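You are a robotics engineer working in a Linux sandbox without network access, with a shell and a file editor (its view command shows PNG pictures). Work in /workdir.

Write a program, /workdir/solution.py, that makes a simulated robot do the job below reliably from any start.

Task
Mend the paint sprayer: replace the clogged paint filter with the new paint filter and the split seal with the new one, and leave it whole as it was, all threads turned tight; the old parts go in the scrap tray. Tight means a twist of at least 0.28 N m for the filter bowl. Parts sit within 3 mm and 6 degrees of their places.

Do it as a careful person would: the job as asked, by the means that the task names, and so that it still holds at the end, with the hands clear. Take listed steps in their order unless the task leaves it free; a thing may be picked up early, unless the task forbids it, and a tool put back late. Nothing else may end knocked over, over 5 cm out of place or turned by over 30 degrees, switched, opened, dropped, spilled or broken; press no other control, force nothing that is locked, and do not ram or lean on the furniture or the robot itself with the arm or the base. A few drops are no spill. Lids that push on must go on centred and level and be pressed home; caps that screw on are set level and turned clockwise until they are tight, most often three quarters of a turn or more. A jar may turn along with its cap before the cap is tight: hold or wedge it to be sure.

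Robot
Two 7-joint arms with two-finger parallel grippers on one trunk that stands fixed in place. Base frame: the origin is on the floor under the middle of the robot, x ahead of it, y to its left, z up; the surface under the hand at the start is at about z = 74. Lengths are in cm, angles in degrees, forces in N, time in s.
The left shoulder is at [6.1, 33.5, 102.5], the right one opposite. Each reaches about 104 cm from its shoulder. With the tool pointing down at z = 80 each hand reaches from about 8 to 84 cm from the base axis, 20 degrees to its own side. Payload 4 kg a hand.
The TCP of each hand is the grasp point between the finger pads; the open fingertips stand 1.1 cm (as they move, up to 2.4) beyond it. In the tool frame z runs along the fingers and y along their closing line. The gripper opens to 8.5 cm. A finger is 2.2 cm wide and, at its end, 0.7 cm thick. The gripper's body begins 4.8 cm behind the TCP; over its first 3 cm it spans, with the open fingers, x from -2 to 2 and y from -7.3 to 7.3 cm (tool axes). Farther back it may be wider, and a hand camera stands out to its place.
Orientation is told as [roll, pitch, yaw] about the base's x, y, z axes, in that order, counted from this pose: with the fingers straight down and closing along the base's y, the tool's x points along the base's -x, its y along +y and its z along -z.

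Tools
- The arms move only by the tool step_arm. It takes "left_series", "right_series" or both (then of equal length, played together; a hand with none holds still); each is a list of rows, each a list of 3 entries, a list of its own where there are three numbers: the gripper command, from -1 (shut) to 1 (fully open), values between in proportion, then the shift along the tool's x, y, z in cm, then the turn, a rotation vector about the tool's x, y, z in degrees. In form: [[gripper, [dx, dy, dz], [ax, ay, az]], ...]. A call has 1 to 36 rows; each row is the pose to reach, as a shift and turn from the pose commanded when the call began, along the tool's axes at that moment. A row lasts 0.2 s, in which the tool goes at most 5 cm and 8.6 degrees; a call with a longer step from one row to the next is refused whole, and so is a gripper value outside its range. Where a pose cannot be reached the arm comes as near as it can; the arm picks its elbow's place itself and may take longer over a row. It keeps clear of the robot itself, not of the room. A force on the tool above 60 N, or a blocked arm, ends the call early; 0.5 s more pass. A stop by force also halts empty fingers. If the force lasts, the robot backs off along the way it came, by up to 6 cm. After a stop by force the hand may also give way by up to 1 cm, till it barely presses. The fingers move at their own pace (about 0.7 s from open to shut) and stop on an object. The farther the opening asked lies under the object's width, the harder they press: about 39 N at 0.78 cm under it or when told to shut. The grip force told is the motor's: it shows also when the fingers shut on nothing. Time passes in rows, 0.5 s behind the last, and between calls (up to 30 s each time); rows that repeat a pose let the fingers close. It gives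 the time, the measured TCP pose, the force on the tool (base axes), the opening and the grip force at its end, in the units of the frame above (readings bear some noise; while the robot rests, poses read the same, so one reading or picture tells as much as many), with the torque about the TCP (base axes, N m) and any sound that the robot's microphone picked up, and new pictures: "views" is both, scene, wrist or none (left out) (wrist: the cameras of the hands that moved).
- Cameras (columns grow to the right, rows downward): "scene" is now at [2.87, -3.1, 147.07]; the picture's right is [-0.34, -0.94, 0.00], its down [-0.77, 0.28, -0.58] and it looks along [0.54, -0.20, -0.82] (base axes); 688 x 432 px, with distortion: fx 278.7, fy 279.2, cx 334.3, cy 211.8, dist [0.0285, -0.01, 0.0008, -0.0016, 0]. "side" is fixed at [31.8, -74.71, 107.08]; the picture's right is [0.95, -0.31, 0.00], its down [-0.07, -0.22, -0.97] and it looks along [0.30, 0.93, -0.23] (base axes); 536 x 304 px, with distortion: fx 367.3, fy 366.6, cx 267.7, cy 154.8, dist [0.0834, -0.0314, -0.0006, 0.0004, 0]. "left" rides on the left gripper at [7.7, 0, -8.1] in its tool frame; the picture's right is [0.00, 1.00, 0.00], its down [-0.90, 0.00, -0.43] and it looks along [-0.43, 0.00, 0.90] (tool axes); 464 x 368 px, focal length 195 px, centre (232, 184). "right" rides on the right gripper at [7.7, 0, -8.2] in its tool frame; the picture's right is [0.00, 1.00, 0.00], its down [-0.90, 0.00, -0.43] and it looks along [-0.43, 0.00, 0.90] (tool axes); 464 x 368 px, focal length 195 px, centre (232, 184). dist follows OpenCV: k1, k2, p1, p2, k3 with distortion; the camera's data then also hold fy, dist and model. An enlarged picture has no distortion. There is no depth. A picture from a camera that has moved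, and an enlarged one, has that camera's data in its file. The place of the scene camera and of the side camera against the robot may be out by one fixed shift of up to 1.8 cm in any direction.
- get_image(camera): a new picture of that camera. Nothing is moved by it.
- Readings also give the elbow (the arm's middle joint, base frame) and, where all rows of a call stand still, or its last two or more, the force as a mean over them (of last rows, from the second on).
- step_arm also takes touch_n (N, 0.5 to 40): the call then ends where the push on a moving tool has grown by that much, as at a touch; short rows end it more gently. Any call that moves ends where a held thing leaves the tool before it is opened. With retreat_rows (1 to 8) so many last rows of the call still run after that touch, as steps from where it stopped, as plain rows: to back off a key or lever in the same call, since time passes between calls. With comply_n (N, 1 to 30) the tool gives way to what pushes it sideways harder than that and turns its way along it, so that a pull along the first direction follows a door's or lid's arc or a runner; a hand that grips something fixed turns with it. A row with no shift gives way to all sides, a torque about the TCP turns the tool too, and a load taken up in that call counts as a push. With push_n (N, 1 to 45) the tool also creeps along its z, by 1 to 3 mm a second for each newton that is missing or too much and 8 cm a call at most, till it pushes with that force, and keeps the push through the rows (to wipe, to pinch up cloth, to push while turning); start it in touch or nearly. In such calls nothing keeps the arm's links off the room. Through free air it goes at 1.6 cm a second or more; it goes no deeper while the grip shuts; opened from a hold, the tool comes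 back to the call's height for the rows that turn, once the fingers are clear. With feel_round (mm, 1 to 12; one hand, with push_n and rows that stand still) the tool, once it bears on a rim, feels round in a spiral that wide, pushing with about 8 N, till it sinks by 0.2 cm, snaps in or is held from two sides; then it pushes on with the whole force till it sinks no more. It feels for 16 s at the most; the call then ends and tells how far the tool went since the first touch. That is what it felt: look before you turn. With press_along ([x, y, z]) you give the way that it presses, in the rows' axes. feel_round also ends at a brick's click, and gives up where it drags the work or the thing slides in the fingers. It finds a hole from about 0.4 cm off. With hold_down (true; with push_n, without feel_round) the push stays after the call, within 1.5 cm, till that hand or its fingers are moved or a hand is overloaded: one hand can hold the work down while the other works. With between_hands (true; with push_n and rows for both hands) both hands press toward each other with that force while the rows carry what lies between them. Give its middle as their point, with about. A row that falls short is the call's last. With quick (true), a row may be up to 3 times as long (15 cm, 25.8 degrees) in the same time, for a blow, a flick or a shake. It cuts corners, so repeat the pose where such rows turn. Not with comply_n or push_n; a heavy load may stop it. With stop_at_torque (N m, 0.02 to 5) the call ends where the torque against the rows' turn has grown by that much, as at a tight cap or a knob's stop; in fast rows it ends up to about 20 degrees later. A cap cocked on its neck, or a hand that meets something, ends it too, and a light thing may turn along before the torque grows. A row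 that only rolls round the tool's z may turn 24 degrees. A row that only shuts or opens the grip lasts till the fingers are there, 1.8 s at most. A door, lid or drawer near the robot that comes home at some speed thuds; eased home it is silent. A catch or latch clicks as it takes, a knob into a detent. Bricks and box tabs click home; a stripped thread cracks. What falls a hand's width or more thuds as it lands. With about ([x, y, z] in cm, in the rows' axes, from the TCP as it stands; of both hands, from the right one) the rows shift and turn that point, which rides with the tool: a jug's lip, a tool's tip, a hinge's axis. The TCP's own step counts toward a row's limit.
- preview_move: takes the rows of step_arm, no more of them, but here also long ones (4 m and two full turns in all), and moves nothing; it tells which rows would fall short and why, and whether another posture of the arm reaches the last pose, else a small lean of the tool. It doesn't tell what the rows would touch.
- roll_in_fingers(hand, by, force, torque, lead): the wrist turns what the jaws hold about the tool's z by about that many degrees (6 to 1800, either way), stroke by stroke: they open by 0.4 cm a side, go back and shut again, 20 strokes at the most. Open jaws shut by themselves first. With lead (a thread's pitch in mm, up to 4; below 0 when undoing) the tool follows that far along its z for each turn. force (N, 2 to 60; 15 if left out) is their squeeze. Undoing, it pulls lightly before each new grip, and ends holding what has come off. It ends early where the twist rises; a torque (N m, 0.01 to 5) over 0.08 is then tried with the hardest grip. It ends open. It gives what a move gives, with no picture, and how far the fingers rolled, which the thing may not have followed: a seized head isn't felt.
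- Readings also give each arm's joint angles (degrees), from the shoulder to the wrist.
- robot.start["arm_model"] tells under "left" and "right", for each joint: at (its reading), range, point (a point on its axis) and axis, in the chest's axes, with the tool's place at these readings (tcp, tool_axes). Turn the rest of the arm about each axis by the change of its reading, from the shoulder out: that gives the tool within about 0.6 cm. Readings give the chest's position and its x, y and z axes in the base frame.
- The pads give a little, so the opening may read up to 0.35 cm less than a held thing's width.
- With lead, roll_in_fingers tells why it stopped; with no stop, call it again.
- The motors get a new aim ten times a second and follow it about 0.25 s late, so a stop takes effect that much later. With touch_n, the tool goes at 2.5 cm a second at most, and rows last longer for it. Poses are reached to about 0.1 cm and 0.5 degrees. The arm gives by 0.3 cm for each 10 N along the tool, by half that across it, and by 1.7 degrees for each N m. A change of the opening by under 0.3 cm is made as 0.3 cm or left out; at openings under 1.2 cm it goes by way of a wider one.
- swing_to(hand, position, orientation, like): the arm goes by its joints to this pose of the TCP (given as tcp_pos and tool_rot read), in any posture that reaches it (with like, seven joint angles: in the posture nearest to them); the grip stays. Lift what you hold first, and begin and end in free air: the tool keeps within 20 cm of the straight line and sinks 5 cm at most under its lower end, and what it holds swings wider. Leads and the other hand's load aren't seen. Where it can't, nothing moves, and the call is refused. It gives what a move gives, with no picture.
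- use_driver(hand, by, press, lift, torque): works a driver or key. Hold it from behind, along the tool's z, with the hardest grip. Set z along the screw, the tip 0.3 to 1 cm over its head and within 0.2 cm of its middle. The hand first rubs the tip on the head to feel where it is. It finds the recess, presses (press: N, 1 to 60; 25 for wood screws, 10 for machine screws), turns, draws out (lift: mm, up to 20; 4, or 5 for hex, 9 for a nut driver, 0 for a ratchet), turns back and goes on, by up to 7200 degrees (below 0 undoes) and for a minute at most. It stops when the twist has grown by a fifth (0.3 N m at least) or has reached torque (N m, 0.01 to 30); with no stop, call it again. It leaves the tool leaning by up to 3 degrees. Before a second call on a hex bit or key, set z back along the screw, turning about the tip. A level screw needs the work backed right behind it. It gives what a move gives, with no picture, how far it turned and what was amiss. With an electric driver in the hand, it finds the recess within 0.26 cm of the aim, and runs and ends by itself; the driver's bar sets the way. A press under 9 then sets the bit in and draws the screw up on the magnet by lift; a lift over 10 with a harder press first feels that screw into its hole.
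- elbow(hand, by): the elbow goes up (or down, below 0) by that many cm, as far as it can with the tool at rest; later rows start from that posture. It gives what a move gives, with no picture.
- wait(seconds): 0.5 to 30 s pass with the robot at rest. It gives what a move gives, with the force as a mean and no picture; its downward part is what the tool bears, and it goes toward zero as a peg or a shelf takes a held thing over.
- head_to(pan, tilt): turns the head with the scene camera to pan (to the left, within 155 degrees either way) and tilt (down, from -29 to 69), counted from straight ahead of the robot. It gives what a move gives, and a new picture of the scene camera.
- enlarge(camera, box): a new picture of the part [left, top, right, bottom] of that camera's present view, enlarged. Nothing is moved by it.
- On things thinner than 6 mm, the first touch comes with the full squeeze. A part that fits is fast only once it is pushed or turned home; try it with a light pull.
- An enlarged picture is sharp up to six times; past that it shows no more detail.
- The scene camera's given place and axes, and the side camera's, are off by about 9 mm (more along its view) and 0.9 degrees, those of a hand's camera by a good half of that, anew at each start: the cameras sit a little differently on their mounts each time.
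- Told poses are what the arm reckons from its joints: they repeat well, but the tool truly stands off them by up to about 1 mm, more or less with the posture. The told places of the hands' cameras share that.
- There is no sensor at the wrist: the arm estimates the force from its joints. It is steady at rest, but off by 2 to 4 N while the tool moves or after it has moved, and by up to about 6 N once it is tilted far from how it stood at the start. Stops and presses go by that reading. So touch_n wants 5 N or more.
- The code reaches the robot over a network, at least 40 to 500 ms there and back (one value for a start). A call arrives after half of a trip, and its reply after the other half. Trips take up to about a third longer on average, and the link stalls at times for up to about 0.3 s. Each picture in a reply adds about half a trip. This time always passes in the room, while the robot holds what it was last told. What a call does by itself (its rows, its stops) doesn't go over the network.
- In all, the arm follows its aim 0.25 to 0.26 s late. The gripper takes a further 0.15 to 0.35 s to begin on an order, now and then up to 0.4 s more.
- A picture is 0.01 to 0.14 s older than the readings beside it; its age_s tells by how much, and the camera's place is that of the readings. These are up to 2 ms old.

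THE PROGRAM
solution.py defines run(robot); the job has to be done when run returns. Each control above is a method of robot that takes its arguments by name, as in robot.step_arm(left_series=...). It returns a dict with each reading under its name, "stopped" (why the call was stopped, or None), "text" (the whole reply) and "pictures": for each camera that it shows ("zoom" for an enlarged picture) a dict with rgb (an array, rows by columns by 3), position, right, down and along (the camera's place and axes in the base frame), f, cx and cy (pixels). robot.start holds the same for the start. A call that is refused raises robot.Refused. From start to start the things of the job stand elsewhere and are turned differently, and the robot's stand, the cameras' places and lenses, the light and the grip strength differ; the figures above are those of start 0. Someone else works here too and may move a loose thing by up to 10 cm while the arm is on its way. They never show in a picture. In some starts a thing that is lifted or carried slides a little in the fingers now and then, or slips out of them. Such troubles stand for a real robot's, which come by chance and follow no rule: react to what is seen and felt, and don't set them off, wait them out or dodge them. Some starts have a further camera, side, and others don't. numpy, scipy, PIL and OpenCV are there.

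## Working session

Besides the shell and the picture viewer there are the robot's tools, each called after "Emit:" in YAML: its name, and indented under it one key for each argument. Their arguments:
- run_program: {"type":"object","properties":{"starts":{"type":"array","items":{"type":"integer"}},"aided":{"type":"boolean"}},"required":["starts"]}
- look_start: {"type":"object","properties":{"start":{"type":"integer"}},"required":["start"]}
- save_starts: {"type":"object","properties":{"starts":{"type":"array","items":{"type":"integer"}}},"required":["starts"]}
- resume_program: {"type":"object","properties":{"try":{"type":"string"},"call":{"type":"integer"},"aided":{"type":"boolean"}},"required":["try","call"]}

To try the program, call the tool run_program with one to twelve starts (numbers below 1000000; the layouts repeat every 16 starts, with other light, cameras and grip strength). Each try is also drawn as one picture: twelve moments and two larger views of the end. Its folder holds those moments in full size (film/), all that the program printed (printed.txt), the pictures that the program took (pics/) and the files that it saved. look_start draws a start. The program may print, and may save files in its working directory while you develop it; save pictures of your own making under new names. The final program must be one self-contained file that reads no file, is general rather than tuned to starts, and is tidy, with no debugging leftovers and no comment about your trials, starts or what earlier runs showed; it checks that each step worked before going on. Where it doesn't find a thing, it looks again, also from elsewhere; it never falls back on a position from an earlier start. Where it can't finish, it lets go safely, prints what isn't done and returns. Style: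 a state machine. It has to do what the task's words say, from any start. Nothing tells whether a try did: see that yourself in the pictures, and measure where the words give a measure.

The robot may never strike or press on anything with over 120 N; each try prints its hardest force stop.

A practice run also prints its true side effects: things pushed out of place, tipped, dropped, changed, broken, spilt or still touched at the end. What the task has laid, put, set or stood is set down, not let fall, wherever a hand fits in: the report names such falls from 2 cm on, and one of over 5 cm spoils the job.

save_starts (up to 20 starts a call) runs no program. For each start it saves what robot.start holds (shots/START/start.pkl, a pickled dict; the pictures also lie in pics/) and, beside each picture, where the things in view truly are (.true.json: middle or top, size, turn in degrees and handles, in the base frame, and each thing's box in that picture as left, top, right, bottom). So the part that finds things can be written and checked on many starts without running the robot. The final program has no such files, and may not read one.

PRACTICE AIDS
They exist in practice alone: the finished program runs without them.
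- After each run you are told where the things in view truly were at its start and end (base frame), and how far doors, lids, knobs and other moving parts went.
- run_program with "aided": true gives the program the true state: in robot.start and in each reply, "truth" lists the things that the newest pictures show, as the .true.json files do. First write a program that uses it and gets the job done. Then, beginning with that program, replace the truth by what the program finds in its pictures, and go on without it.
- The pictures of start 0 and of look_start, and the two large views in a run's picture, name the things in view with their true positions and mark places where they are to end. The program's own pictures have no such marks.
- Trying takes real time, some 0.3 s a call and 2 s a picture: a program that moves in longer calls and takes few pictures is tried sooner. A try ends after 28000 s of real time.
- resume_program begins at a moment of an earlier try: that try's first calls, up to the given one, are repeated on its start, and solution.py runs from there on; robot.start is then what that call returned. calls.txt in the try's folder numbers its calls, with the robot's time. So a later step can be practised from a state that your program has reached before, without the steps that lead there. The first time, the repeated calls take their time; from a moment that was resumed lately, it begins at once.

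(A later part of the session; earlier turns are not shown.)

Emit:
run_program:
  starts: [700,701,702,703,704,705,706,707,708,709,710,711]
  aided: true

```text
start 700: the program ran to its end; ended at 653 s after 221 calls; force stops 0; side effects: none; picture: runs/071_start700/film.png
truly, at the start (base frame, cm): new seal middle [66.5, -12.5, 76.6], turned 180.0 degrees; new paint filter middle [66.0, 4.1, 77.6], turned -125.0 degrees; filter bowl middle [59.0, 0.0, 84.6], turned -90.0 degrees; scrap tray top [52.1, -20.4, 74.4], turned -78.0 degrees
truly, at the end (base frame, cm): new seal middle [59.0, -0.1, 81.0], turned -136.0 degrees; new paint filter middle [59.0, 0.0, 84.4], turned -109.0 degrees; filter bowl middle [59.0, 0.0, 84.6], turned -87.0 degrees; clogged paint filter middle [53.2, -21.9, 75.6], turned -168.0 degrees; split seal middle [48.9, -21.1, 74.6], turned 135.0 degrees; scrap tray top [52.1, -20.4, 74.4], turned -78.0 degrees; tub of joint compound middle [52.0, -62.0, 93.5], turned -76.0 degrees; brown mailer right front ear middle [49.8, 52.7, 74.1], turned to -0.0 degrees (shut 90.0, open 0.0); countertop sample middle [55.0, 34.5, 74.9], turned 3.0 degrees; brown mailer right inner wall middle [59.0, 44.8, 74.1], turned to 0.0 degrees (shut 90.0, open 0.0); brown mailer right wall top middle [59.0, 48.3, 74.1], turned to 0.0 degrees (shut 90.0, open 0.0); brown mailer right outer wall middle [59.0, 51.9, 74.1], turned to 0.0 degrees (shut 90.0, open 0.0); cup of water middle [51.0, -82.0, 93.5], turned -86.0 degrees; compound mixer paddle middle [75.7, -67.0, 126.9], turned to -0.0 degrees (shut 0.0, open 360.0); brown mailer front wall middle [49.7, 65.0, 74.1], turned to 0.0 degrees (shut 90.0, open 0.0); brown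 mailer middle [59.0, 65.0, 74.1], turned -90.0 degrees
truly, parts that move: compound mixer paddle turns from 0 (shut) to 360 (open) degrees: -0 at the start, -0 to -0 on the way, -0 at the end; brown mailer right front ear turns from 90 (shut) to 0 (open) degrees: -0 at the start, -0 to -0 on the way, -0 at the end; brown mailer right inner wall turns from 90 (shut) to 0 (open) degrees: 0 at the start, 0 to 0 on the way, 0 at the end; brown mailer right wall top turns from 90 (shut) to 0 (open) degrees: 0 at the start, 0 to 0 on the way, 0 at the end; brown mailer right outer wall turns from 90 (shut) to 0 (open) degrees: 0 at the start, 0 to 0 on the way, 0 at the end; brown mailer front wall turns from 90 (shut) to 0 (open) degrees: 0 at the start, 0 to 0 on the way, 0 at the end; brown mailer right back ear turns from 90 (shut) to 0 (open) degrees: 0 at the start, 0 to 0 on the way, 0 at the end; brown mailer right lid wing turns from 90 (shut) to 0 (open) degrees: 0 at the start, 0 to 0 on the way, 0 at the end
The sprayer is mended.

start 701: the program ran to its end; ended at 720 s after 218 calls; force stops 0; side effects: none; picture: runs/071_start701/film.png
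truly, at the start (base frame, cm): new seal middle [71.5, -2.5, 76.6], turned -180.0 degrees; new paint filter middle [71.7, -11.1, 77.6], turned 119.0 degrees; filter bowl middle [64.0, 10.0, 84.6], turned -90.0 degrees; scrap tray top [58.0, -11.3, 74.4], turned -110.0 degrees; scrap tray middle [58.0, -11.3, 75.5], turned -110.0 degrees; tub of joint compound middle [57.0, -52.0, 93.5], turned -76.0 degrees
truly, at the end (base frame, cm): new seal middle [64.0, 10.0, 81.0], turned 150.0 degrees; new paint filter middle [64.0, 10.0, 84.4], turned 134.0 degrees; filter bowl middle [64.0, 10.0, 84.6], turned -84.0 degrees; clogged paint filter middle [56.0, -12.4, 75.6], turned -20.0 degrees; split seal middle [60.8, -12.2, 74.6], turned -105.0 degrees; scrap tray top [58.0, -11.3, 74.4], turned -110.0 degrees; tub of joint compound middle [57.0, -52.0, 93.5], turned -76.0 degrees; cup of water middle [56.0, -72.0, 93.5], turned -86.0 degrees; countertop sample middle [60.0, 44.5, 74.9], turned 3.0 degrees; brown mailer right front ear middle [54.7, 62.8, 74.1], turned to -0.0 degrees (shut 90.0, open 0.0); compound mixer paddle middle [80.8, -57.0, 126.9], turned to -0.0 degrees (shut 0.0, open 360.0); brown mailer right inner wall middle [64.0, 54.8, 74.1], turned to 0.0 degrees (shut 90.0, open 0.0); brown mailer right wall top middle [64.0, 58.3, 74.1], turned to 0.0 degrees (shut 90.0, open 0.0)
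truly, parts that move: brown mailer right front ear turns from 90 (shut) to 0 (open) degrees: -0 at the start, -0 to -0 on the way, -0 at the end; brown mailer right inner wall turns from 90 (shut) to 0 (open) degrees: 0 at the start, 0 to 0 on the way, 0 at the end; brown mailer right wall top turns from 90 (shut) to 0 (open) degrees: 0 at the start, 0 to 0 on the way, 0 at the end; compound mixer paddle turns from 0 (shut) to 360 (open) degrees: -0 at the start, -0 to -0 on the way, -0 at the end; brown mailer right outer wall turns from 90 (shut) to 0 (open) degrees: 0 at the start, 0 to 0 on the way, 0 at the end; brown mailer right back ear turns from 90 (shut) to 0 (open) degrees: 0 at the start, 0 to 0 on the way, 0 at the end; brown mailer right lid wing turns from 90 (shut) to 0 (open) degrees: 0 at the start, 0 to 0 on the way, 0 at the end; brown mailer back wall turns from 90 (shut) to 0 (open) degrees: -0 at the start, -0 to -0 on the way, -0 at the end
The sprayer is mended.

start 702: the program ran to its end; ended at 747 s after 224 calls; force stops 0; side effects: none; picture: runs/071_start702/film.png
truly, at the start (base frame, cm): new seal middle [66.5, -7.5, 76.6], turned 180.0 degrees; new paint filter middle [67.7, -15.0, 77.6], turned -88.0 degrees; filter bowl middle [59.0, 5.0, 84.6], turned -90.0 degrees; scrap tray top [54.4, -8.5, 74.4], turned -105.0 degrees; scrap tray middle [54.4, -8.5, 75.5], turned -105.0 degrees; tub of joint compound middle [52.0, -57.0, 93.5], turned -76.0 degrees
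truly, at the end (base frame, cm): new seal middle [59.0, 5.0, 81.0], turned -175.0 degrees; new paint filter middle [59.0, 5.0, 84.4], turned -58.0 degrees; filter bowl middle [59.0, 5.0, 84.6], turned -98.0 degrees; clogged paint filter middle [56.1, -7.4, 75.6], turned -105.0 degrees; split seal middle [53.4, -11.4, 74.6], turned -150.0 degrees; scrap tray top [54.4, -8.5, 74.4], turned -105.0 degrees; tub of joint compound middle [52.0, -57.0, 93.5], turned -76.0 degrees; cup of water middle [51.0, -77.0, 93.5], turned -86.0 degrees; countertop sample middle [55.0, 39.5, 74.9], turned 3.0 degrees; brown mailer right front ear middle [49.8, 57.7, 74.1], turned to -0.0 degrees (shut 90.0, open 0.0); compound mixer paddle middle [75.7, -62.0, 126.9], turned to -0.0 degrees (shut 0.0, open 360.0); brown mailer right inner wall middle [59.0, 49.8, 74.1], turned to 0.0 degrees (shut 90.0, open 0.0); brown mailer right wall top middle [59.0, 53.3, 74.1], turned to 0.0 degrees (shut 90.0, open 0.0); brown mailer right outer wall middle [59.0, 56.9, 74.1], turned to 0.0 degrees (shut 90.0, open 0.0); brown mailer front wall middle [49.7, 70.0, 74.1], turned to 0.0 degrees (shut 90.0, open 0.0)
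truly, parts that move: compound mixer paddle turns from 0 (shut) to 360 (open) degrees: -0 at the start, -0 to -0 on the way, -0 at the end; brown mailer right front ear turns from 90 (shut) to 0 (open) degrees: -0 at the start, -0 to -0 on the way, -0 at the end; brown mailer right inner wall turns from 90 (shut) to 0 (open) degrees: 0 at the start, 0 to 0 on the way, 0 at the end; brown mailer right wall top turns from 90 (shut) to 0 (open) degrees: 0 at the start, 0 to 0 on the way, 0 at the end; brown mailer right outer wall turns from 90 (shut) to 0 (open) degrees: 0 at the start, 0 to 0 on the way, 0 at the end; brown mailer front wall turns from 90 (shut) to 0 (open) degrees: 0 at the start, 0 to 0 on the way, 0 at the end; brown mailer right back ear turns from 90 (shut) to 0 (open) degrees: 0 at the start, 0 to 0 on the way, 0 at the end; brown mailer right lid wing turns from 90 (shut) to 0 (open) degrees: 0 at the start, 0 to 0 on the way, 0 at the end
The sprayer is mended.

start 703: the program ran to its end; ended at 673 s after 222 calls; force stops 0; side effects: none; picture: runs/071_start703/film.png
truly, at the start (base frame, cm): new seal middle [66.5, -7.5, 76.6], turned -180.0 degrees; new paint filter middle [72.9, -15.9, 77.6], turned 67.0 degrees; filter bowl middle [59.0, 5.0, 84.6], turned -90.0 degrees; scrap tray top [54.8, -17.9, 74.4], turned -101.0 degrees; tub of joint compound middle [52.0, -57.0, 93.5], turned -76.0 degrees; scrap tray middle [54.8, -17.9, 75.5], turned -101.0 degrees
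truly, at the end (base frame, cm): new seal middle [59.0, 5.0, 81.0], turned -166.0 degrees; new paint filter middle [59.0, 5.0, 84.4], turned 82.0 degrees; filter bowl middle [59.0, 5.0, 84.6], turned -100.0 degrees; clogged paint filter middle [55.8, -19.8, 75.6], turned -12.0 degrees; split seal middle [51.6, -17.3, 74.6], turned 150.0 degrees; scrap tray top [54.8, -17.9, 74.4], turned -101.0 degrees; tub of joint compound middle [52.0, -57.0, 93.5], turned -76.0 degrees; cup of water middle [51.0, -77.0, 93.5], turned -86.0 degrees; countertop sample middle [55.0, 39.5, 74.9], turned 3.0 degrees; brown mailer right front ear middle [49.7, 57.8, 74.1], turned to -0.0 degrees (shut 90.0, open 0.0); compound mixer paddle middle [75.8, -62.0, 126.9], turned to -0.0 degrees (shut 0.0, open 360.0); brown mailer right inner wall middle [59.0, 49.8, 74.1], turned to 0.0 degrees (shut 90.0, open 0.0); brown mailer right wall top middle [59.0, 53.3, 74.1], turned to 0.0 degrees (shut 90.0, open 0.0); brown mailer right outer wall middle [59.0, 56.9, 74.1], turned to 0.0 degrees (shut 90.0, open 0.0); brown mailer front wall middle [49.6, 70.0, 74.1], turned to 0.0 degrees (shut 90.0, open 0.0)
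truly, parts that move: compound mixer paddle turns from 0 (shut) to 360 (open) degrees: -0 at the start, -0 to -0 on the way, -0 at the end; brown mailer right front ear turns from 90 (shut) to 0 (open) degrees: -0 at the start, -0 to -0 on the way, -0 at the end; brown mailer right inner wall turns from 90 (shut) to 0 (open) degrees: 0 at the start, 0 to 0 on the way, 0 at the end; brown mailer right wall top turns from 90 (shut) to 0 (open) degrees: 0 at the start, 0 to 0 on the way, 0 at the end; brown mailer right outer wall turns from 90 (shut) to 0 (open) degrees: 0 at the start, 0 to 0 on the way, 0 at the end; brown mailer front wall turns from 90 (shut) to 0 (open) degrees: 0 at the start, 0 to 0 on the way, 0 at the end; brown mailer right back ear turns from 90 (shut) to 0 (open) degrees: 0 at the start, 0 to 0 on the way, 0 at the end; brown mailer right lid wing turns from 90 (shut) to 0 (open) degrees: 0 at the start, 0 to 0 on the way, 0 at the end
The sprayer is mended.

start 704: the program ran to its end; ended at 643 s after 214 calls; force stops 0; side effects: none; picture: runs/071_start704/film.png
truly, at the start (base frame, cm): new seal middle [66.5, -7.5, 76.6], turned 180.0 degrees; new paint filter middle [60.7, -2.3, 77.6], turned 95.0 degrees; filter bowl middle [59.0, 5.0, 84.6], turned -90.0 degrees; scrap tray top [50.8, -17.5, 74.4], turned -93.0 degrees
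truly, at the end (base frame, cm): new seal middle [59.0, 5.0, 81.0], turned -150.0 degrees; new paint filter middle [59.0, 5.0, 84.4], turned 126.0 degrees; filter bowl middle [59.0, 5.0, 84.6], turned -85.0 degrees; clogged paint filter middle [52.3, -19.4, 75.6], turned -3.0 degrees; split seal middle [47.6, -17.4, 74.6], turned -91.0 degrees; scrap tray top [50.8, -17.5, 74.4], turned -93.0 degrees; tub of joint compound middle [52.0, -57.0, 93.5], turned -76.0 degrees; cup of water middle [51.0, -77.0, 93.5], turned -86.0 degrees; countertop sample middle [55.0, 39.5, 74.9], turned 3.0 degrees; brown mailer right front ear middle [49.8, 57.7, 74.1], turned to -0.0 degrees (shut 90.0, open 0.0); compound mixer paddle middle [75.7, -62.0, 126.9], turned to -0.0 degrees (shut 0.0, open 360.0); brown mailer right inner wall middle [59.0, 49.8, 74.1], turned to 0.0 degrees (shut 90.0, open 0.0); brown mailer right wall top middle [59.0, 53.3, 74.1], turned to 0.0 degrees (shut 90.0, open 0.0); brown mailer right outer wall middle [59.0, 56.9, 74.1], turned to 0.0 degrees (shut 90.0, open 0.0); brown mailer front wall middle [49.7, 70.0, 74.1], turned to 0.0 degrees (shut 90.0, open 0.0)
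truly, parts that move: compound mixer paddle turns from 0 (shut) to 360 (open) degrees: -0 at the start, -0 to -0 on the way, -0 at the end; brown mailer right front ear turns from 90 (shut) to 0 (open) degrees: -0 at the start, -0 to -0 on the way, -0 at the end; brown mailer right inner wall turns from 90 (shut) to 0 (open) degrees: 0 at the start, 0 to 0 on the way, 0 at the end; brown mailer right wall top turns from 90 (shut) to 0 (open) degrees: 0 at the start, 0 to 0 on the way, 0 at the end; brown mailer right outer wall turns from 90 (shut) to 0 (open) degrees: 0 at the start, 0 to 0 on the way, 0 at the end; brown mailer front wall turns from 90 (shut) to 0 (open) degrees: 0 at the start, 0 to 0 on the way, 0 at the end
The sprayer is mended.

start 705: the program ran to its end; ended at 672 s after 226 calls; force stops 0; side effects: none; picture: runs/071_start705/film.png
truly, at the start (base frame, cm): new seal middle [66.5, -7.5, 76.6], turned 180.0 degrees; new paint filter middle [65.7, 1.5, 77.6], turned -12.0 degrees; filter bowl middle [59.0, 5.0, 84.6], turned -90.0 degrees; scrap tray top [51.6, -6.8, 74.4], turned -175.0 degrees; scrap tray middle [51.6, -6.8, 75.5], turned -175.0 degrees; countertop sample middle [55.0, 39.5, 74.9], turned 3.0 degrees; tub of joint compound middle [52.0, -57.0, 93.5], turned -76.0 degrees
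truly, at the end (base frame, cm): new seal middle [59.0, 4.9, 81.0], turned -180.0 degrees; new paint filter middle [59.0, 4.9, 84.4], turned 14.0 degrees; filter bowl middle [59.0, 5.0, 84.6], turned -178.0 degrees; clogged paint filter middle [50.0, -8.7, 75.6], turned -174.0 degrees; split seal middle [54.6, -6.5, 74.6], turned -135.0 degrees; scrap tray top [51.6, -6.8, 74.4], turned -175.0 degrees; tub of joint compound middle [52.0, -57.0, 93.5], turned -76.0 degrees; cup of water middle [51.0, -77.0, 93.5], turned -86.0 degrees; countertop sample middle [55.0, 39.5, 74.9], turned 3.0 degrees; brown mailer right front ear middle [49.8, 57.7, 74.1], turned to -0.0 degrees (shut 90.0, open 0.0); compound mixer paddle middle [75.7, -62.0, 126.9], turned to -0.0 degrees (shut 0.0, open 360.0); brown mailer right inner wall middle [59.0, 49.8, 74.1], turned to 0.0 degrees (shut 90.0, open 0.0); brown mailer right wall top middle [59.0, 53.3, 74.1], turned to 0.0 degrees (shut 90.0, open 0.0); brown mailer right outer wall middle [59.0, 56.9, 74.1], turned to 0.0 degrees (shut 90.0, open 0.0); brown mailer front wall middle [49.7, 70.0, 74.1], turned to 0.0 degrees (shut 90.0, open 0.0)
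truly, parts that move: compound mixer paddle turns from 0 (shut) to 360 (open) degrees: -0 at the start, -0 to -0 on the way, -0 at the end; brown mailer right front ear turns from 90 (shut) to 0 (open) degrees: -0 at the start, -0 to -0 on the way, -0 at the end; brown mailer right inner wall turns from 90 (shut) to 0 (open) degrees: 0 at the start, 0 to 0 on the way, 0 at the end; brown mailer right wall top turns from 90 (shut) to 0 (open) degrees: 0 at the start, 0 to 0 on the way, 0 at the end; brown mailer right outer wall turns from 90 (shut) to 0 (open) degrees: 0 at the start, 0 to 0 on the way, 0 at the end; brown mailer front wall turns from 90 (shut) to 0 (open) degrees: 0 at the start, 0 to 0 on the way, 0 at the end
The sprayer is mended.

start 706: the program ran to its end; ended at 674 s after 218 calls; force stops 0; side effects: none; picture: runs/071_start706/film.png
truly, at the start (base frame, cm): new seal middle [66.5, -2.5, 76.6], turned 180.0 degrees; new paint filter middle [75.7, -11.0, 77.6], turned -57.0 degrees; filter bowl middle [59.0, 10.0, 84.6], turned -90.0 degrees; scrap tray top [71.1, 11.4, 74.4], turned 90.0 degrees
truly, at the end (base frame, cm): new seal middle [59.0, 10.0, 81.0], turned 179.0 degrees; new paint filter middle [59.0, 9.9, 84.4], turned -28.0 degrees; filter bowl middle [59.0, 10.0, 84.6], turned -87.0 degrees; clogged paint filter middle [69.4, 12.9, 75.6], turned -180.0 degrees; split seal middle [74.0, 10.3, 74.6], turned 0.0 degrees; scrap tray top [71.2, 11.4, 74.4], turned 90.0 degrees; tub of joint compound middle [52.0, -52.0, 93.5], turned -76.0 degrees; cup of water middle [51.0, -72.0, 93.5], turned -86.0 degrees; compound mixer paddle middle [75.7, -57.0, 126.9], turned to -0.0 degrees (shut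 0.0, open 360.0); countertop sample middle [55.0, 44.5, 74.9], turned 3.0 degrees; brown mailer right front ear middle [49.8, 62.7, 74.1], turned to -0.0 degrees (shut 90.0, open 0.0); brown mailer right inner wall middle [59.0, 54.8, 74.1], turned to 0.0 degrees (shut 90.0, open 0.0); brown mailer right wall top middle [59.0, 58.3, 74.1], turned to 0.0 degrees (shut 90.0, open 0.0); brown mailer right outer wall middle [59.0, 61.9, 74.1], turned to 0.0 degrees (shut 90.0, open 0.0)
truly, parts that move: compound mixer paddle turns from 0 (shut) to 360 (open) degrees: -0 at the start, -0 to -0 on the way, -0 at the end; brown mailer right front ear turns from 90 (shut) to 0 (open) degrees: -0 at the start, -0 to -0 on the way, -0 at the end; brown mailer right inner wall turns from 90 (shut) to 0 (open) degrees: 0 at the start, 0 to 0 on the way, 0 at the end; brown mailer right wall top turns from 90 (shut) to 0 (open) degrees: 0 at the start, 0 to 0 on the way, 0 at the end; brown mailer right outer wall turns from 90 (shut) to 0 (open) degrees: 0 at the start, 0 to 0 on the way, 0 at the end; brown mailer right back ear turns from 90 (shut) to 0 (open) degrees: 0 at the start, 0 to 0 on the way, 0 at the end; brown mailer right lid wing turns from 90 (shut) to 0 (open) degrees: 0 at the start, 0 to 0 on the way, 0 at the end
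The sprayer is mended.

start 707: the program ran to its end; ended at 665 s after 225 calls; force stops 0; side effects: none; picture: runs/071_start707/film.png
truly, at the start (base frame, cm): new seal middle [66.5, -12.5, 76.6], turned 180.0 degrees; new paint filter middle [75.6, -0.6, 77.6], turned 28.0 degrees; filter bowl middle [59.0, 0.0, 84.6], turned -90.0 degrees; scrap tray top [61.3, -25.3, 74.4], turned -122.0 degrees; scrap tray middle [61.3, -25.3, 75.5], turned -122.0 degrees
truly, at the end (base frame, cm): new seal middle [59.0, 0.0, 81.0], turned -150.0 degrees; new paint filter middle [59.0, -0.1, 84.4], turned 13.0 degrees; filter bowl middle [59.0, 0.0, 84.6], turned -86.0 degrees; clogged paint filter middle [63.3, -24.9, 75.6], turned 59.0 degrees; split seal middle [59.7, -27.8, 74.6], turned -180.0 degrees; scrap tray top [61.3, -25.3, 74.4], turned -122.0 degrees; tub of joint compound middle [52.0, -62.0, 93.5], turned -76.0 degrees; brown mailer right front ear middle [49.8, 52.7, 74.1], turned to -0.0 degrees (shut 90.0, open 0.0); countertop sample middle [55.0, 34.5, 74.9], turned 3.0 degrees; brown mailer right inner wall middle [59.0, 44.8, 74.1], turned to 0.0 degrees (shut 90.0, open 0.0); brown mailer right wall top middle [59.0, 48.3, 74.1], turned to 0.0 degrees (shut 90.0, open 0.0); brown mailer right outer wall middle [59.0, 51.9, 74.1], turned to 0.0 degrees (shut 90.0, open 0.0); cup of water middle [51.0, -82.0, 93.5], turned -86.0 degrees; brown mailer front wall middle [49.7, 65.0, 74.1], turned to 0.0 degrees (shut 90.0, open 0.0); compound mixer paddle middle [75.7, -67.0, 126.9], turned to -0.0 degrees (shut 0.0, open 360.0); brown mailer middle [59.0, 65.0, 74.1], turned -90.0 degrees
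truly, parts that move: compound mixer paddle turns from 0 (shut) to 360 (open) degrees: -0 at the start, -0 to -0 on the way, -0 at the end; brown mailer right front ear turns from 90 (shut) to 0 (open) degrees: -0 at the start, -0 to -0 on the way, -0 at the end; brown mailer right inner wall turns from 90 (shut) to 0 (open) degrees: 0 at the start, 0 to 0 on the way, 0 at the end; brown mailer right wall top turns from 90 (shut) to 0 (open) degrees: 0 at the start, 0 to 0 on the way, 0 at the end; brown mailer right outer wall turns from 90 (shut) to 0 (open) degrees: 0 at the start, 0 to 0 on the way, 0 at the end; brown mailer front wall turns from 90 (shut) to 0 (open) degrees: 0 at the start, 0 to 0 on the way, 0 at the end
The sprayer is mended.

start 708: the program ran to its end; ended at 848 s after 285 calls; force stops 0; side effects: none; picture: runs/071_start708/film.png
truly, at the start (base frame, cm): new seal middle [66.5, -7.5, 76.6], turned 180.0 degrees; new paint filter middle [72.0, 1.2, 75.2], turned 1.0 degrees; filter bowl middle [59.0, 5.0, 84.6], turned -90.0 degrees; scrap tray top [52.1, -17.2, 74.4], turned -82.0 degrees; scrap tray middle [52.1, -17.2, 75.5], turned -82.0 degrees; tub of joint compound middle [52.0, -57.0, 93.5], turned -76.0 degrees
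truly, at the end (base frame, cm): 
truly, parts that move: compound mixer paddle turns from 0 (shut) to 360 (open) degrees: -0 at the start, -0 to -0 on the way, -0 at the end; brown mailer right front ear turns from 90 (shut) to 0 (open) degrees: -0 at the start, -0 to -0 on the way, -0 at the end; brown mailer right inner wall turns from 90 (shut) to 0 (open) degrees: 0 at the start, 0 to 0 on the way, 0 at the end; brown mailer right wall top turns from 90 (shut) to 0 (open) degrees: 0 at the start, 0 to 0 on the way, 0 at the end; brown mailer right outer wall turns from 90 (shut) to 0 (open) degrees: 0 at the start, 0 to 0 on the way, 0 at the end; brown mailer front wall turns from 90 (shut) to 0 (open) degrees: 0 at the start, 0 to 0 on the way, 0 at the end; brown mailer right back ear turns from 90 (shut) to 0 (open) degrees: 0 at the start, 0 to 0 on the way, 0 at the end
fit_filter: no hand fits round the new filter
bring_out: the right hand was stopped: stopped in row 8 (right hand): the held thing left the tool; the commanded pose is now the measured one
fit_filter: no hand fits round the new filter
The sprayer is mended.

start 709: the program ran to its end; ended at 722 s after 208 calls; force stops 0; side effects: none; picture: runs/071_start709/film.png
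truly, at the start (base frame, cm): new seal middle [66.5, -12.5, 76.6], turned -180.0 degrees; new paint filter middle [51.5, 1.6, 77.6], turned -99.0 degrees; filter bowl middle [59.0, 0.0, 84.6], turned -90.0 degrees; scrap tray top [53.2, -11.6, 74.4], turned -98.0 degrees; scrap tray middle [53.2, -11.6, 75.5], turned -98.0 degrees; tub of joint compound middle [52.0, -62.0, 93.5], turned -76.0 degrees
truly, at the end (base frame, cm): new seal middle [59.0, 0.0, 81.0], turned -179.0 degrees; new paint filter middle [59.0, 0.0, 84.4], turned -129.0 degrees; filter bowl middle [59.0, 0.0, 84.6], turned -98.0 degrees; clogged paint filter middle [54.4, -13.4, 75.6], turned 82.0 degrees; split seal middle [53.4, -8.7, 74.6], turned -105.0 degrees; scrap tray top [53.2, -11.6, 74.4], turned -98.0 degrees; tub of joint compound middle [52.0, -62.0, 93.5], turned -76.0 degrees; brown mailer right front ear middle [49.7, 52.8, 74.1], turned to -0.0 degrees (shut 90.0, open 0.0); countertop sample middle [55.0, 34.5, 74.9], turned 3.0 degrees; brown mailer right inner wall middle [59.0, 44.8, 74.1], turned to 0.0 degrees (shut 90.0, open 0.0); brown mailer right wall top middle [59.0, 48.3, 74.1], turned to 0.0 degrees (shut 90.0, open 0.0); brown mailer right outer wall middle [59.0, 51.9, 74.1], turned to 0.0 degrees (shut 90.0, open 0.0); cup of water middle [51.0, -82.0, 93.5], turned -86.0 degrees; brown mailer front wall middle [49.6, 65.0, 74.1], turned to 0.0 degrees (shut 90.0, open 0.0); compound mixer paddle middle [75.8, -67.0, 126.9], turned to -0.0 degrees (shut 0.0, open 360.0); brown mailer middle [59.0, 65.0, 74.1], turned -90.0 degrees
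truly, parts that move: compound mixer paddle turns from 0 (shut) to 360 (open) degrees: -0 at the start, -0 to -0 on the way, -0 at the end; brown mailer right front ear turns from 90 (shut) to 0 (open) degrees: -0 at the start, -0 to -0 on the way, -0 at the end; brown mailer right inner wall turns from 90 (shut) to 0 (open) degrees: 0 at the start, 0 to 0 on the way, 0 at the end; brown mailer right wall top turns from 90 (shut) to 0 (open) degrees: 0 at the start, 0 to 0 on the way, 0 at the end; brown mailer right outer wall turns from 90 (shut) to 0 (open) degrees: 0 at the start, 0 to 0 on the way, 0 at the end; brown mailer front wall turns from 90 (shut) to 0 (open) degrees: 0 at the start, 0 to 0 on the way, 0 at the end; brown mailer right back ear turns from 90 (shut) to 0 (open) degrees: 0 at the start, 0 to 0 on the way, 0 at the end; brown mailer right lid wing turns from 90 (shut) to 0 (open) degrees: 0 at the start, 0 to 0 on the way, 0 at the end
The sprayer is mended.

start 710: the program ran to its end; ended at 639 s after 208 calls; force stops 0; side effects: none; picture: runs/071_start710/film.png
truly, at the start (base frame, cm): new seal middle [66.5, -7.5, 76.6], turned -180.0 degrees; new paint filter middle [80.3, -13.0, 77.6], turned -85.0 degrees; filter bowl middle [59.0, 5.0, 84.6], turned -90.0 degrees; scrap tray top [52.3, -9.9, 74.4], turned -84.0 degrees; scrap tray middle [52.3, -9.9, 75.5], turned -84.0 degrees; tub of joint compound middle [52.0, -57.0, 93.5], turned -76.0 degrees; countertop sample middle [55.0, 39.5, 74.9], turned 3.0 degrees
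truly, at the end (base frame, cm): new seal middle [59.0, 4.9, 81.0], turned -165.0 degrees; new paint filter middle [59.0, 5.0, 84.4], turned -70.0 degrees; filter bowl middle [59.0, 5.0, 84.6], turned -87.0 degrees; clogged paint filter middle [50.7, -11.8, 75.6], turned -175.0 degrees; split seal middle [55.5, -9.7, 74.6], turned -150.0 degrees; scrap tray top [52.3, -9.9, 74.4], turned -84.0 degrees; tub of joint compound middle [52.0, -57.0, 93.5], turned -76.0 degrees; cup of water middle [51.0, -77.0, 93.5], turned -86.0 degrees; countertop sample middle [55.0, 39.5, 74.9], turned 3.0 degrees; brown mailer right front ear middle [49.7, 57.8, 74.1], turned to -0.0 degrees (shut 90.0, open 0.0); compound mixer paddle middle [75.8, -62.0, 126.9], turned to -0.0 degrees (shut 0.0, open 360.0); brown mailer right inner wall middle [59.0, 49.8, 74.1], turned to 0.0 degrees (shut 90.0, open 0.0); brown mailer right wall top middle [59.0, 53.3, 74.1], turned to 0.0 degrees (shut 90.0, open 0.0); brown mailer right outer wall middle [59.0, 56.9, 74.1], turned to 0.0 degrees (shut 90.0, open 0.0); brown mailer front wall middle [49.6, 70.0, 74.1], turned to 0.0 degrees (shut 90.0, open 0.0)
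truly, parts that move: compound mixer paddle turns from 0 (shut) to 360 (open) degrees: -0 at the start, -0 to -0 on the way, -0 at the end; brown mailer right front ear turns from 90 (shut) to 0 (open) degrees: -0 at the start, -0 to -0 on the way, -0 at the end; brown mailer right inner wall turns from 90 (shut) to 0 (open) degrees: 0 at the start, 0 to 0 on the way, 0 at the end; brown mailer right wall top turns from 90 (shut) to 0 (open) degrees: 0 at the start, 0 to 0 on the way, 0 at the end; brown mailer right outer wall turns from 90 (shut) to 0 (open) degrees: 0 at the start, 0 to 0 on the way, 0 at the end; brown mailer front wall turns from 90 (shut) to 0 (open) degrees: 0 at the start, 0 to 0 on the way, 0 at the end; brown mailer right back ear turns from 90 (shut) to 0 (open) degrees: 0 at the start, 0 to 0 on the way, 0 at the end
The sprayer is mended.

start 711: the program ran to its end; ended at 670 s after 218 calls; force stops 0; side effects: none; picture: runs/071_start711/film.png
truly, at the start (base frame, cm): new seal middle [66.5, 12.5, 76.6], turned 180.0 degrees; new paint filter middle [56.6, 32.3, 78.4], turned -32.0 degrees; filter bowl middle [59.0, 25.0, 84.6], turned -90.0 degrees; scrap tray top [53.7, 9.0, 74.4], turned -122.0 degrees; countertop sample middle [55.0, 59.5, 74.9], turned 3.0 degrees; door sample middle [70.0, 59.5, 74.9], turned -4.0 degrees; tub of joint compound middle [52.0, -37.0, 93.5], turned -76.0 degrees
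truly, at the end (base frame, cm): new seal middle [59.0, 25.0, 81.0], turned 177.0 degrees; new paint filter middle [59.0, 25.0, 84.4], turned -62.0 degrees; filter bowl middle [59.0, 25.0, 84.6], turned 50.0 degrees; clogged paint filter middle [53.7, 6.9, 75.6], turned 148.0 degrees; split seal middle [51.1, 10.5, 74.6], turned -1.0 degrees; scrap tray top [53.7, 9.0, 74.4], turned -122.0 degrees; tub of joint compound middle [52.0, -37.0, 93.5], turned -76.0 degrees; cup of water middle [51.0, -57.0, 93.5], turned -86.0 degrees; compound mixer paddle middle [75.7, -42.0, 126.9], turned to -0.0 degrees (shut 0.0, open 360.0); countertop sample middle [55.0, 59.5, 74.9], turned 3.0 degrees
truly, parts that move: compound mixer paddle turns from 0 (shut) to 360 (open) degrees: -0 at the start, -0 to -0 on the way, -0 at the end; brown mailer right inner wall turns from 90 (shut) to 0 (open) degrees: 0 at the start, 0 to 0 on the way, 0 at the end; brown mailer right wall top turns from 90 (shut) to 0 (open) degrees: 0 at the start, 0 to 0 on the way, 0 at the end
The sprayer is mended.
```

```bash
cd /workdir; cut -c1-260 runs/071_start708/log.txt | grep -A62 "STATE fit_filter" | grep -v "STATE decide" | sed -n '1,66p'
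```

```text
[152  405.4  20.5] STATE fit_filter
[152  405.4  20.7] PRINT fit_filter: no hand fits round the new filter
[152  405.4  20.7] STATE bring_out
[163  428.4  22.5] places [(11.8, [71.0, -19.0]), (12.7, [65.0, 30.0]), (12.8, [68.0, -18.0]), (13.1, [72.0, 30.0]), (13.8, [75.0, 30.0]), (13.8, [70.0, -23.0]), (13.8, [68.0, 31.0]), (14.0, [83.0, 27.0]), (14.3, [79.0, 30.0]), (15.0, [67.0, -22.0]), (15.5, [6
[163  428.4  43.7] GRIP new filter right slant -60 centre [1.99 0.   3.34] at [71.92 -2.31 77.08] lean [30.  0.] hd -90 posture [  5.4  60.5 -87.6  22. ] risk 4.6 part [71.9   1.09 75.18] truth ([72.0, 1.2, 75.2], 90)
[167  458.6  43.9] see new filter [71.92  1.24 75.27] [ 0.01 -1.    0.  ] 0.71 1 truth ([72.0, 1.2, 75.2], 90)
[173  471.0  44.5] step_arm {'views': 'none'} -> ['heard: thud', 'stopped in row 8 (right hand): the held thing left the tool; the commanded pose is now the measured one']
[173  471.0  44.5] PRINT bring_out: the right hand was stopped: stopped in row 8 (right hand): the held thing left the tool; the commanded pose is now the measured one
[173  471.0  44.5] STATE recover
[177  479.3  44.5] STATE find_part
[179  483.2  45.0] see new filter [64.95 -2.35 78.15] [0.03 0.   1.  ] 0.11 1 truth ([64.5, 1.6, 75.2], 90)
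[181  485.6  45.3] see new filter [61.53 -1.89 78.26] [-0.  0.  1.] 0.28 1 truth ([64.5, 1.6, 75.2], 90)
[183  489.8  47.0] see new filter [59.38  4.41 84.  ] [ 0.14 -0.1   0.99] 1.0 6 truth ([64.5, 1.6, 75.2], 90)
[185  493.5  48.0] see new filter [65.02  2.33 77.98] [ 0.09 -0.09  0.99] 0.27 3 truth ([64.5, 1.6, 75.2], 90)
[187  497.2  49.4] see new filter [64.17  1.61 75.7 ] [-0.29 -0.96  0.  ] 0.81 5 truth ([64.5, 1.6, 75.2], 90)
[187  497.2  49.4] STATE look_over
[189  501.5  50.4] see old filter [ 50.91 -18.85  75.97] [-0.15  0.99 -0.  ] 0.97 4 truth ([51.0, -18.9, 75.6], 90)
[189  501.5  50.6] see old seal [ 54.83 -16.69  74.85] [-0. -0.  1.] 0.8 1 truth ([54.8, -16.7, 74.6], 0)
[189  501.5  50.6] STATE find_part
[192  509.3  55.5] see bowl [66.74  7.62 79.46] [ 0.02 -0.02  1.  ] 0.91 2 truth ([66.9, 7.6, 79.4], 0)
[194  516.4  63.4] see bowl [66.92  7.56 79.41] [-0. -0.  1.] 0.85 8 truth ([66.9, 7.6, 79.4], 0)
[194  516.4  63.4] STATE fit_filter
[194  516.4  63.5] PRINT fit_filter: no hand fits round the new filter
[194  516.4  63.5] STATE bring_out
[204  542.2  65.4] places [(12.0, [71.0, -19.0]), (12.7, [69.0, 30.0]), (12.9, [65.0, 31.0]), (13.4, [68.0, -18.0]), (14.0, [82.0, 29.0]), (14.2, [70.0, -23.0]), (14.5, [73.0, 30.0]), (14.5, [78.0, 30.0]), (15.4, [67.0, -22.0]), (15.7, [85.0, 27.0]), (15.9, [6
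[204  542.2  84.5] GRIP new filter right slant -60 centre [1.99 0.   3.34] at [63.47 -1.68 77.08] lean [29. -9.] hd -107 posture [ 17.7  29.5 -81.6  30.5] risk 5.8 part [64.46  1.57 75.18] truth ([64.5, 1.6, 75.2], 90)
[208  569.7  84.7] see new filter [64.43  1.65 75.28] [-0.29 -0.96 -0.  ] 0.67 1 truth ([64.5, 1.6, 75.2], 90)
[215  584.6  85.4] POSTURE right [ 66.85 -16.6   85.43] [66.1, 78.2, 66.5, 67.8, -5.2, 59.5, 88.0] [ 11.  84. -49.  69.]
[215  584.6  85.4] HOVER new filter [ 67.73 -18.19  77.6 ] [ 0. -0.  1.] lean [-52. -30.] hd -60 posture [ 11.   82.5 -45.3  69.7] risk 0.7 open 2.36
[216  584.6  85.8] see new filter [ 67.64 -18.19  82.01] [-0.02 -0.02  1.  ] 0.89 1 truth ([67.8, -18.2, 82.1], 179)
[223  596.5  85.8] LOWER gap -0.1 F [1.3 1.1 2.7] open 2.36
[226  600.0  86.1] see new filter [ 67.58 -18.16  77.63] [-0.01  0.02  1.  ] 0.97 1 truth ([67.9, -18.2, 77.6], 179)
[226  600.0  86.1] STATE fit_filter
[226  600.0  86.5] GRIP new filter right slant -15 centre [0.6  0.   3.46] at [ 67.42 -17.88  81.1 ] lean [-13.  -8.] hd -60 posture [ 11.1  61.7 -83.3  28.7] risk 0.2 part [ 67.58 -18.16  77.6 ] truth ([67.9, -18.2, 77.6], 179)
[230  606.5  86.7] see new filter [ 67.7  -18.24  77.58] [ 0.   -0.01  1.  ] 0.98 1 truth ([67.9, -18.2, 77.6], 179)
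[240  621.9  86.8] HOVER new filter [58.94  5.02 84.4 ] [0. 0. 1.] lean [ -4. -14.] hd -15 posture [  10.9   61.7 -109.8   26. ] risk 0.0 open 2.36
[242  622.9  87.2] see new filter [58.69  4.99 89.12] [-0.01  0.01  1.  ] 0.88 1 truth ([59.0, 5.0, 88.9], 180)
[242  622.9  87.2] sight new filter [ 0.79 -0.02  3.24] [-0.24  0.   -0.97] neck [58.95  4.92 74.  ] 0.78
[252  635.9  87.3] LOWER gap 0.96 F [1.2 0.6 2.6] open 2.36
[252  635.9  87.3] fit gap new filter 0.96 foot [58.95  4.92 74.  ] nudge 0 0
[253  640.2  87.3] step_arm {'views': 'none', 'push_n': 8, 'feel_round': 4, 'press_along': [0.24192189559966767, -0.0016934846543794034, 0.9702942484314686]} -> ['the right tool went since the first touch: [-0.19, -0.02, -0.8]', 'stopped in row 3 (right hand):
[253  640.2  87.3] after feel_round 0.17 [-0.22  0.01  0.17] [0.8 2.6 2.3]
[256  643.6  87.6] see new filter [58.88  4.9  84.43] [ 0. -0.  1.] 0.83 1 truth ([59.0, 4.9, 84.4], 179)
[256  643.6  87.6] STATE put_on_bowl
[256  643.6  87.7] GRIP bowl left slant 0 centre [0.   0.   4.83] at [66.92  7.56 84.23] lean [0. 0.] hd 75 posture [ 6.1 73.8 77.  10.4] risk 0.2 part [66.92  7.56 79.4 ] truth ([66.9, 7.6, 79.4], 0)
[260  654.5  87.9] see bowl [66.89  7.46 79.45] [-0. -0.  1.] 0.58 1 truth ([66.9, 7.6, 79.4], 0)
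[267  667.5  88.1] HOVER bowl [58.94  5.02 85.4 ] [0. 0. 1.] lean [0. 0.] hd 60 posture [10.6 71.3 85.3 10.3] risk 0.0 open 4.96
[269  668.8  89.5] see bowl [60.01  6.75 94.91] [-0.01 -0.02  1.  ] 0.84 1 truth ([66.9, 7.6, 79.4], 0)
[269  668.8  89.6] sight bowl [-0.01  0.06  4.81] [ 0.02 -0.   -1.  ] neck [58.89  4.85 74.  ] 0.96
[276  683.7  89.6] LOWER gap 0.09 F [ 0.8 -1.  -2.4] open 4.96
[276  683.7  89.6] fit gap bowl 0.09 foot [58.89  4.85 74.  ] nudge 0 0
[277  750.5  89.7] roll_in_fingers {'hand': 'left', 'by': 1800, 'force': 30, 'lead': 2, 'torque': 0.5} -> ['fingers rolled: 810.0', 'strokes: 6']
[278  821.6  89.7] roll_in_fingers {'hand': 'left', 'by': 1800, 'force': 30, 'lead': 2, 'torque': 0.5} -> ['fingers rolled: 636.0', 'strokes: 6', 'stopped: the twist at the wrist rose to the torque asked for']
[279  834.7  89.7] roll_in_fingers {'hand': 'left', 'by': 1800, 'force': 30, 'lead': 2, 'torque': 0.5} -> ['fingers rolled: 1.0', 'strokes: 2', 'stopped: the twist at the wrist rose to the torque asked for']
[282  838.0  91.1] see bowl [58.93  4.85 84.67] [ 0.   -0.01  1.  ] 0.75 1 truth ([66.9, 7.6, 79.4], 0)
[282  838.0  91.1] STATE inspect
[284  841.8  92.4] see old filter [ 50.87 -18.9   76.07] [-0.15  0.99  0.  ] 0.97 4 truth ([51.0, -18.9, 75.6], 90)
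[284  841.8  92.5] see old seal [ 54.84 -16.73  74.66] [-0.02 -0.01  1.  ] 0.74 1 truth ([54.8, -16.7, 74.6], 0)
[285  847.7  92.6] PRINT The sprayer is mended.
```

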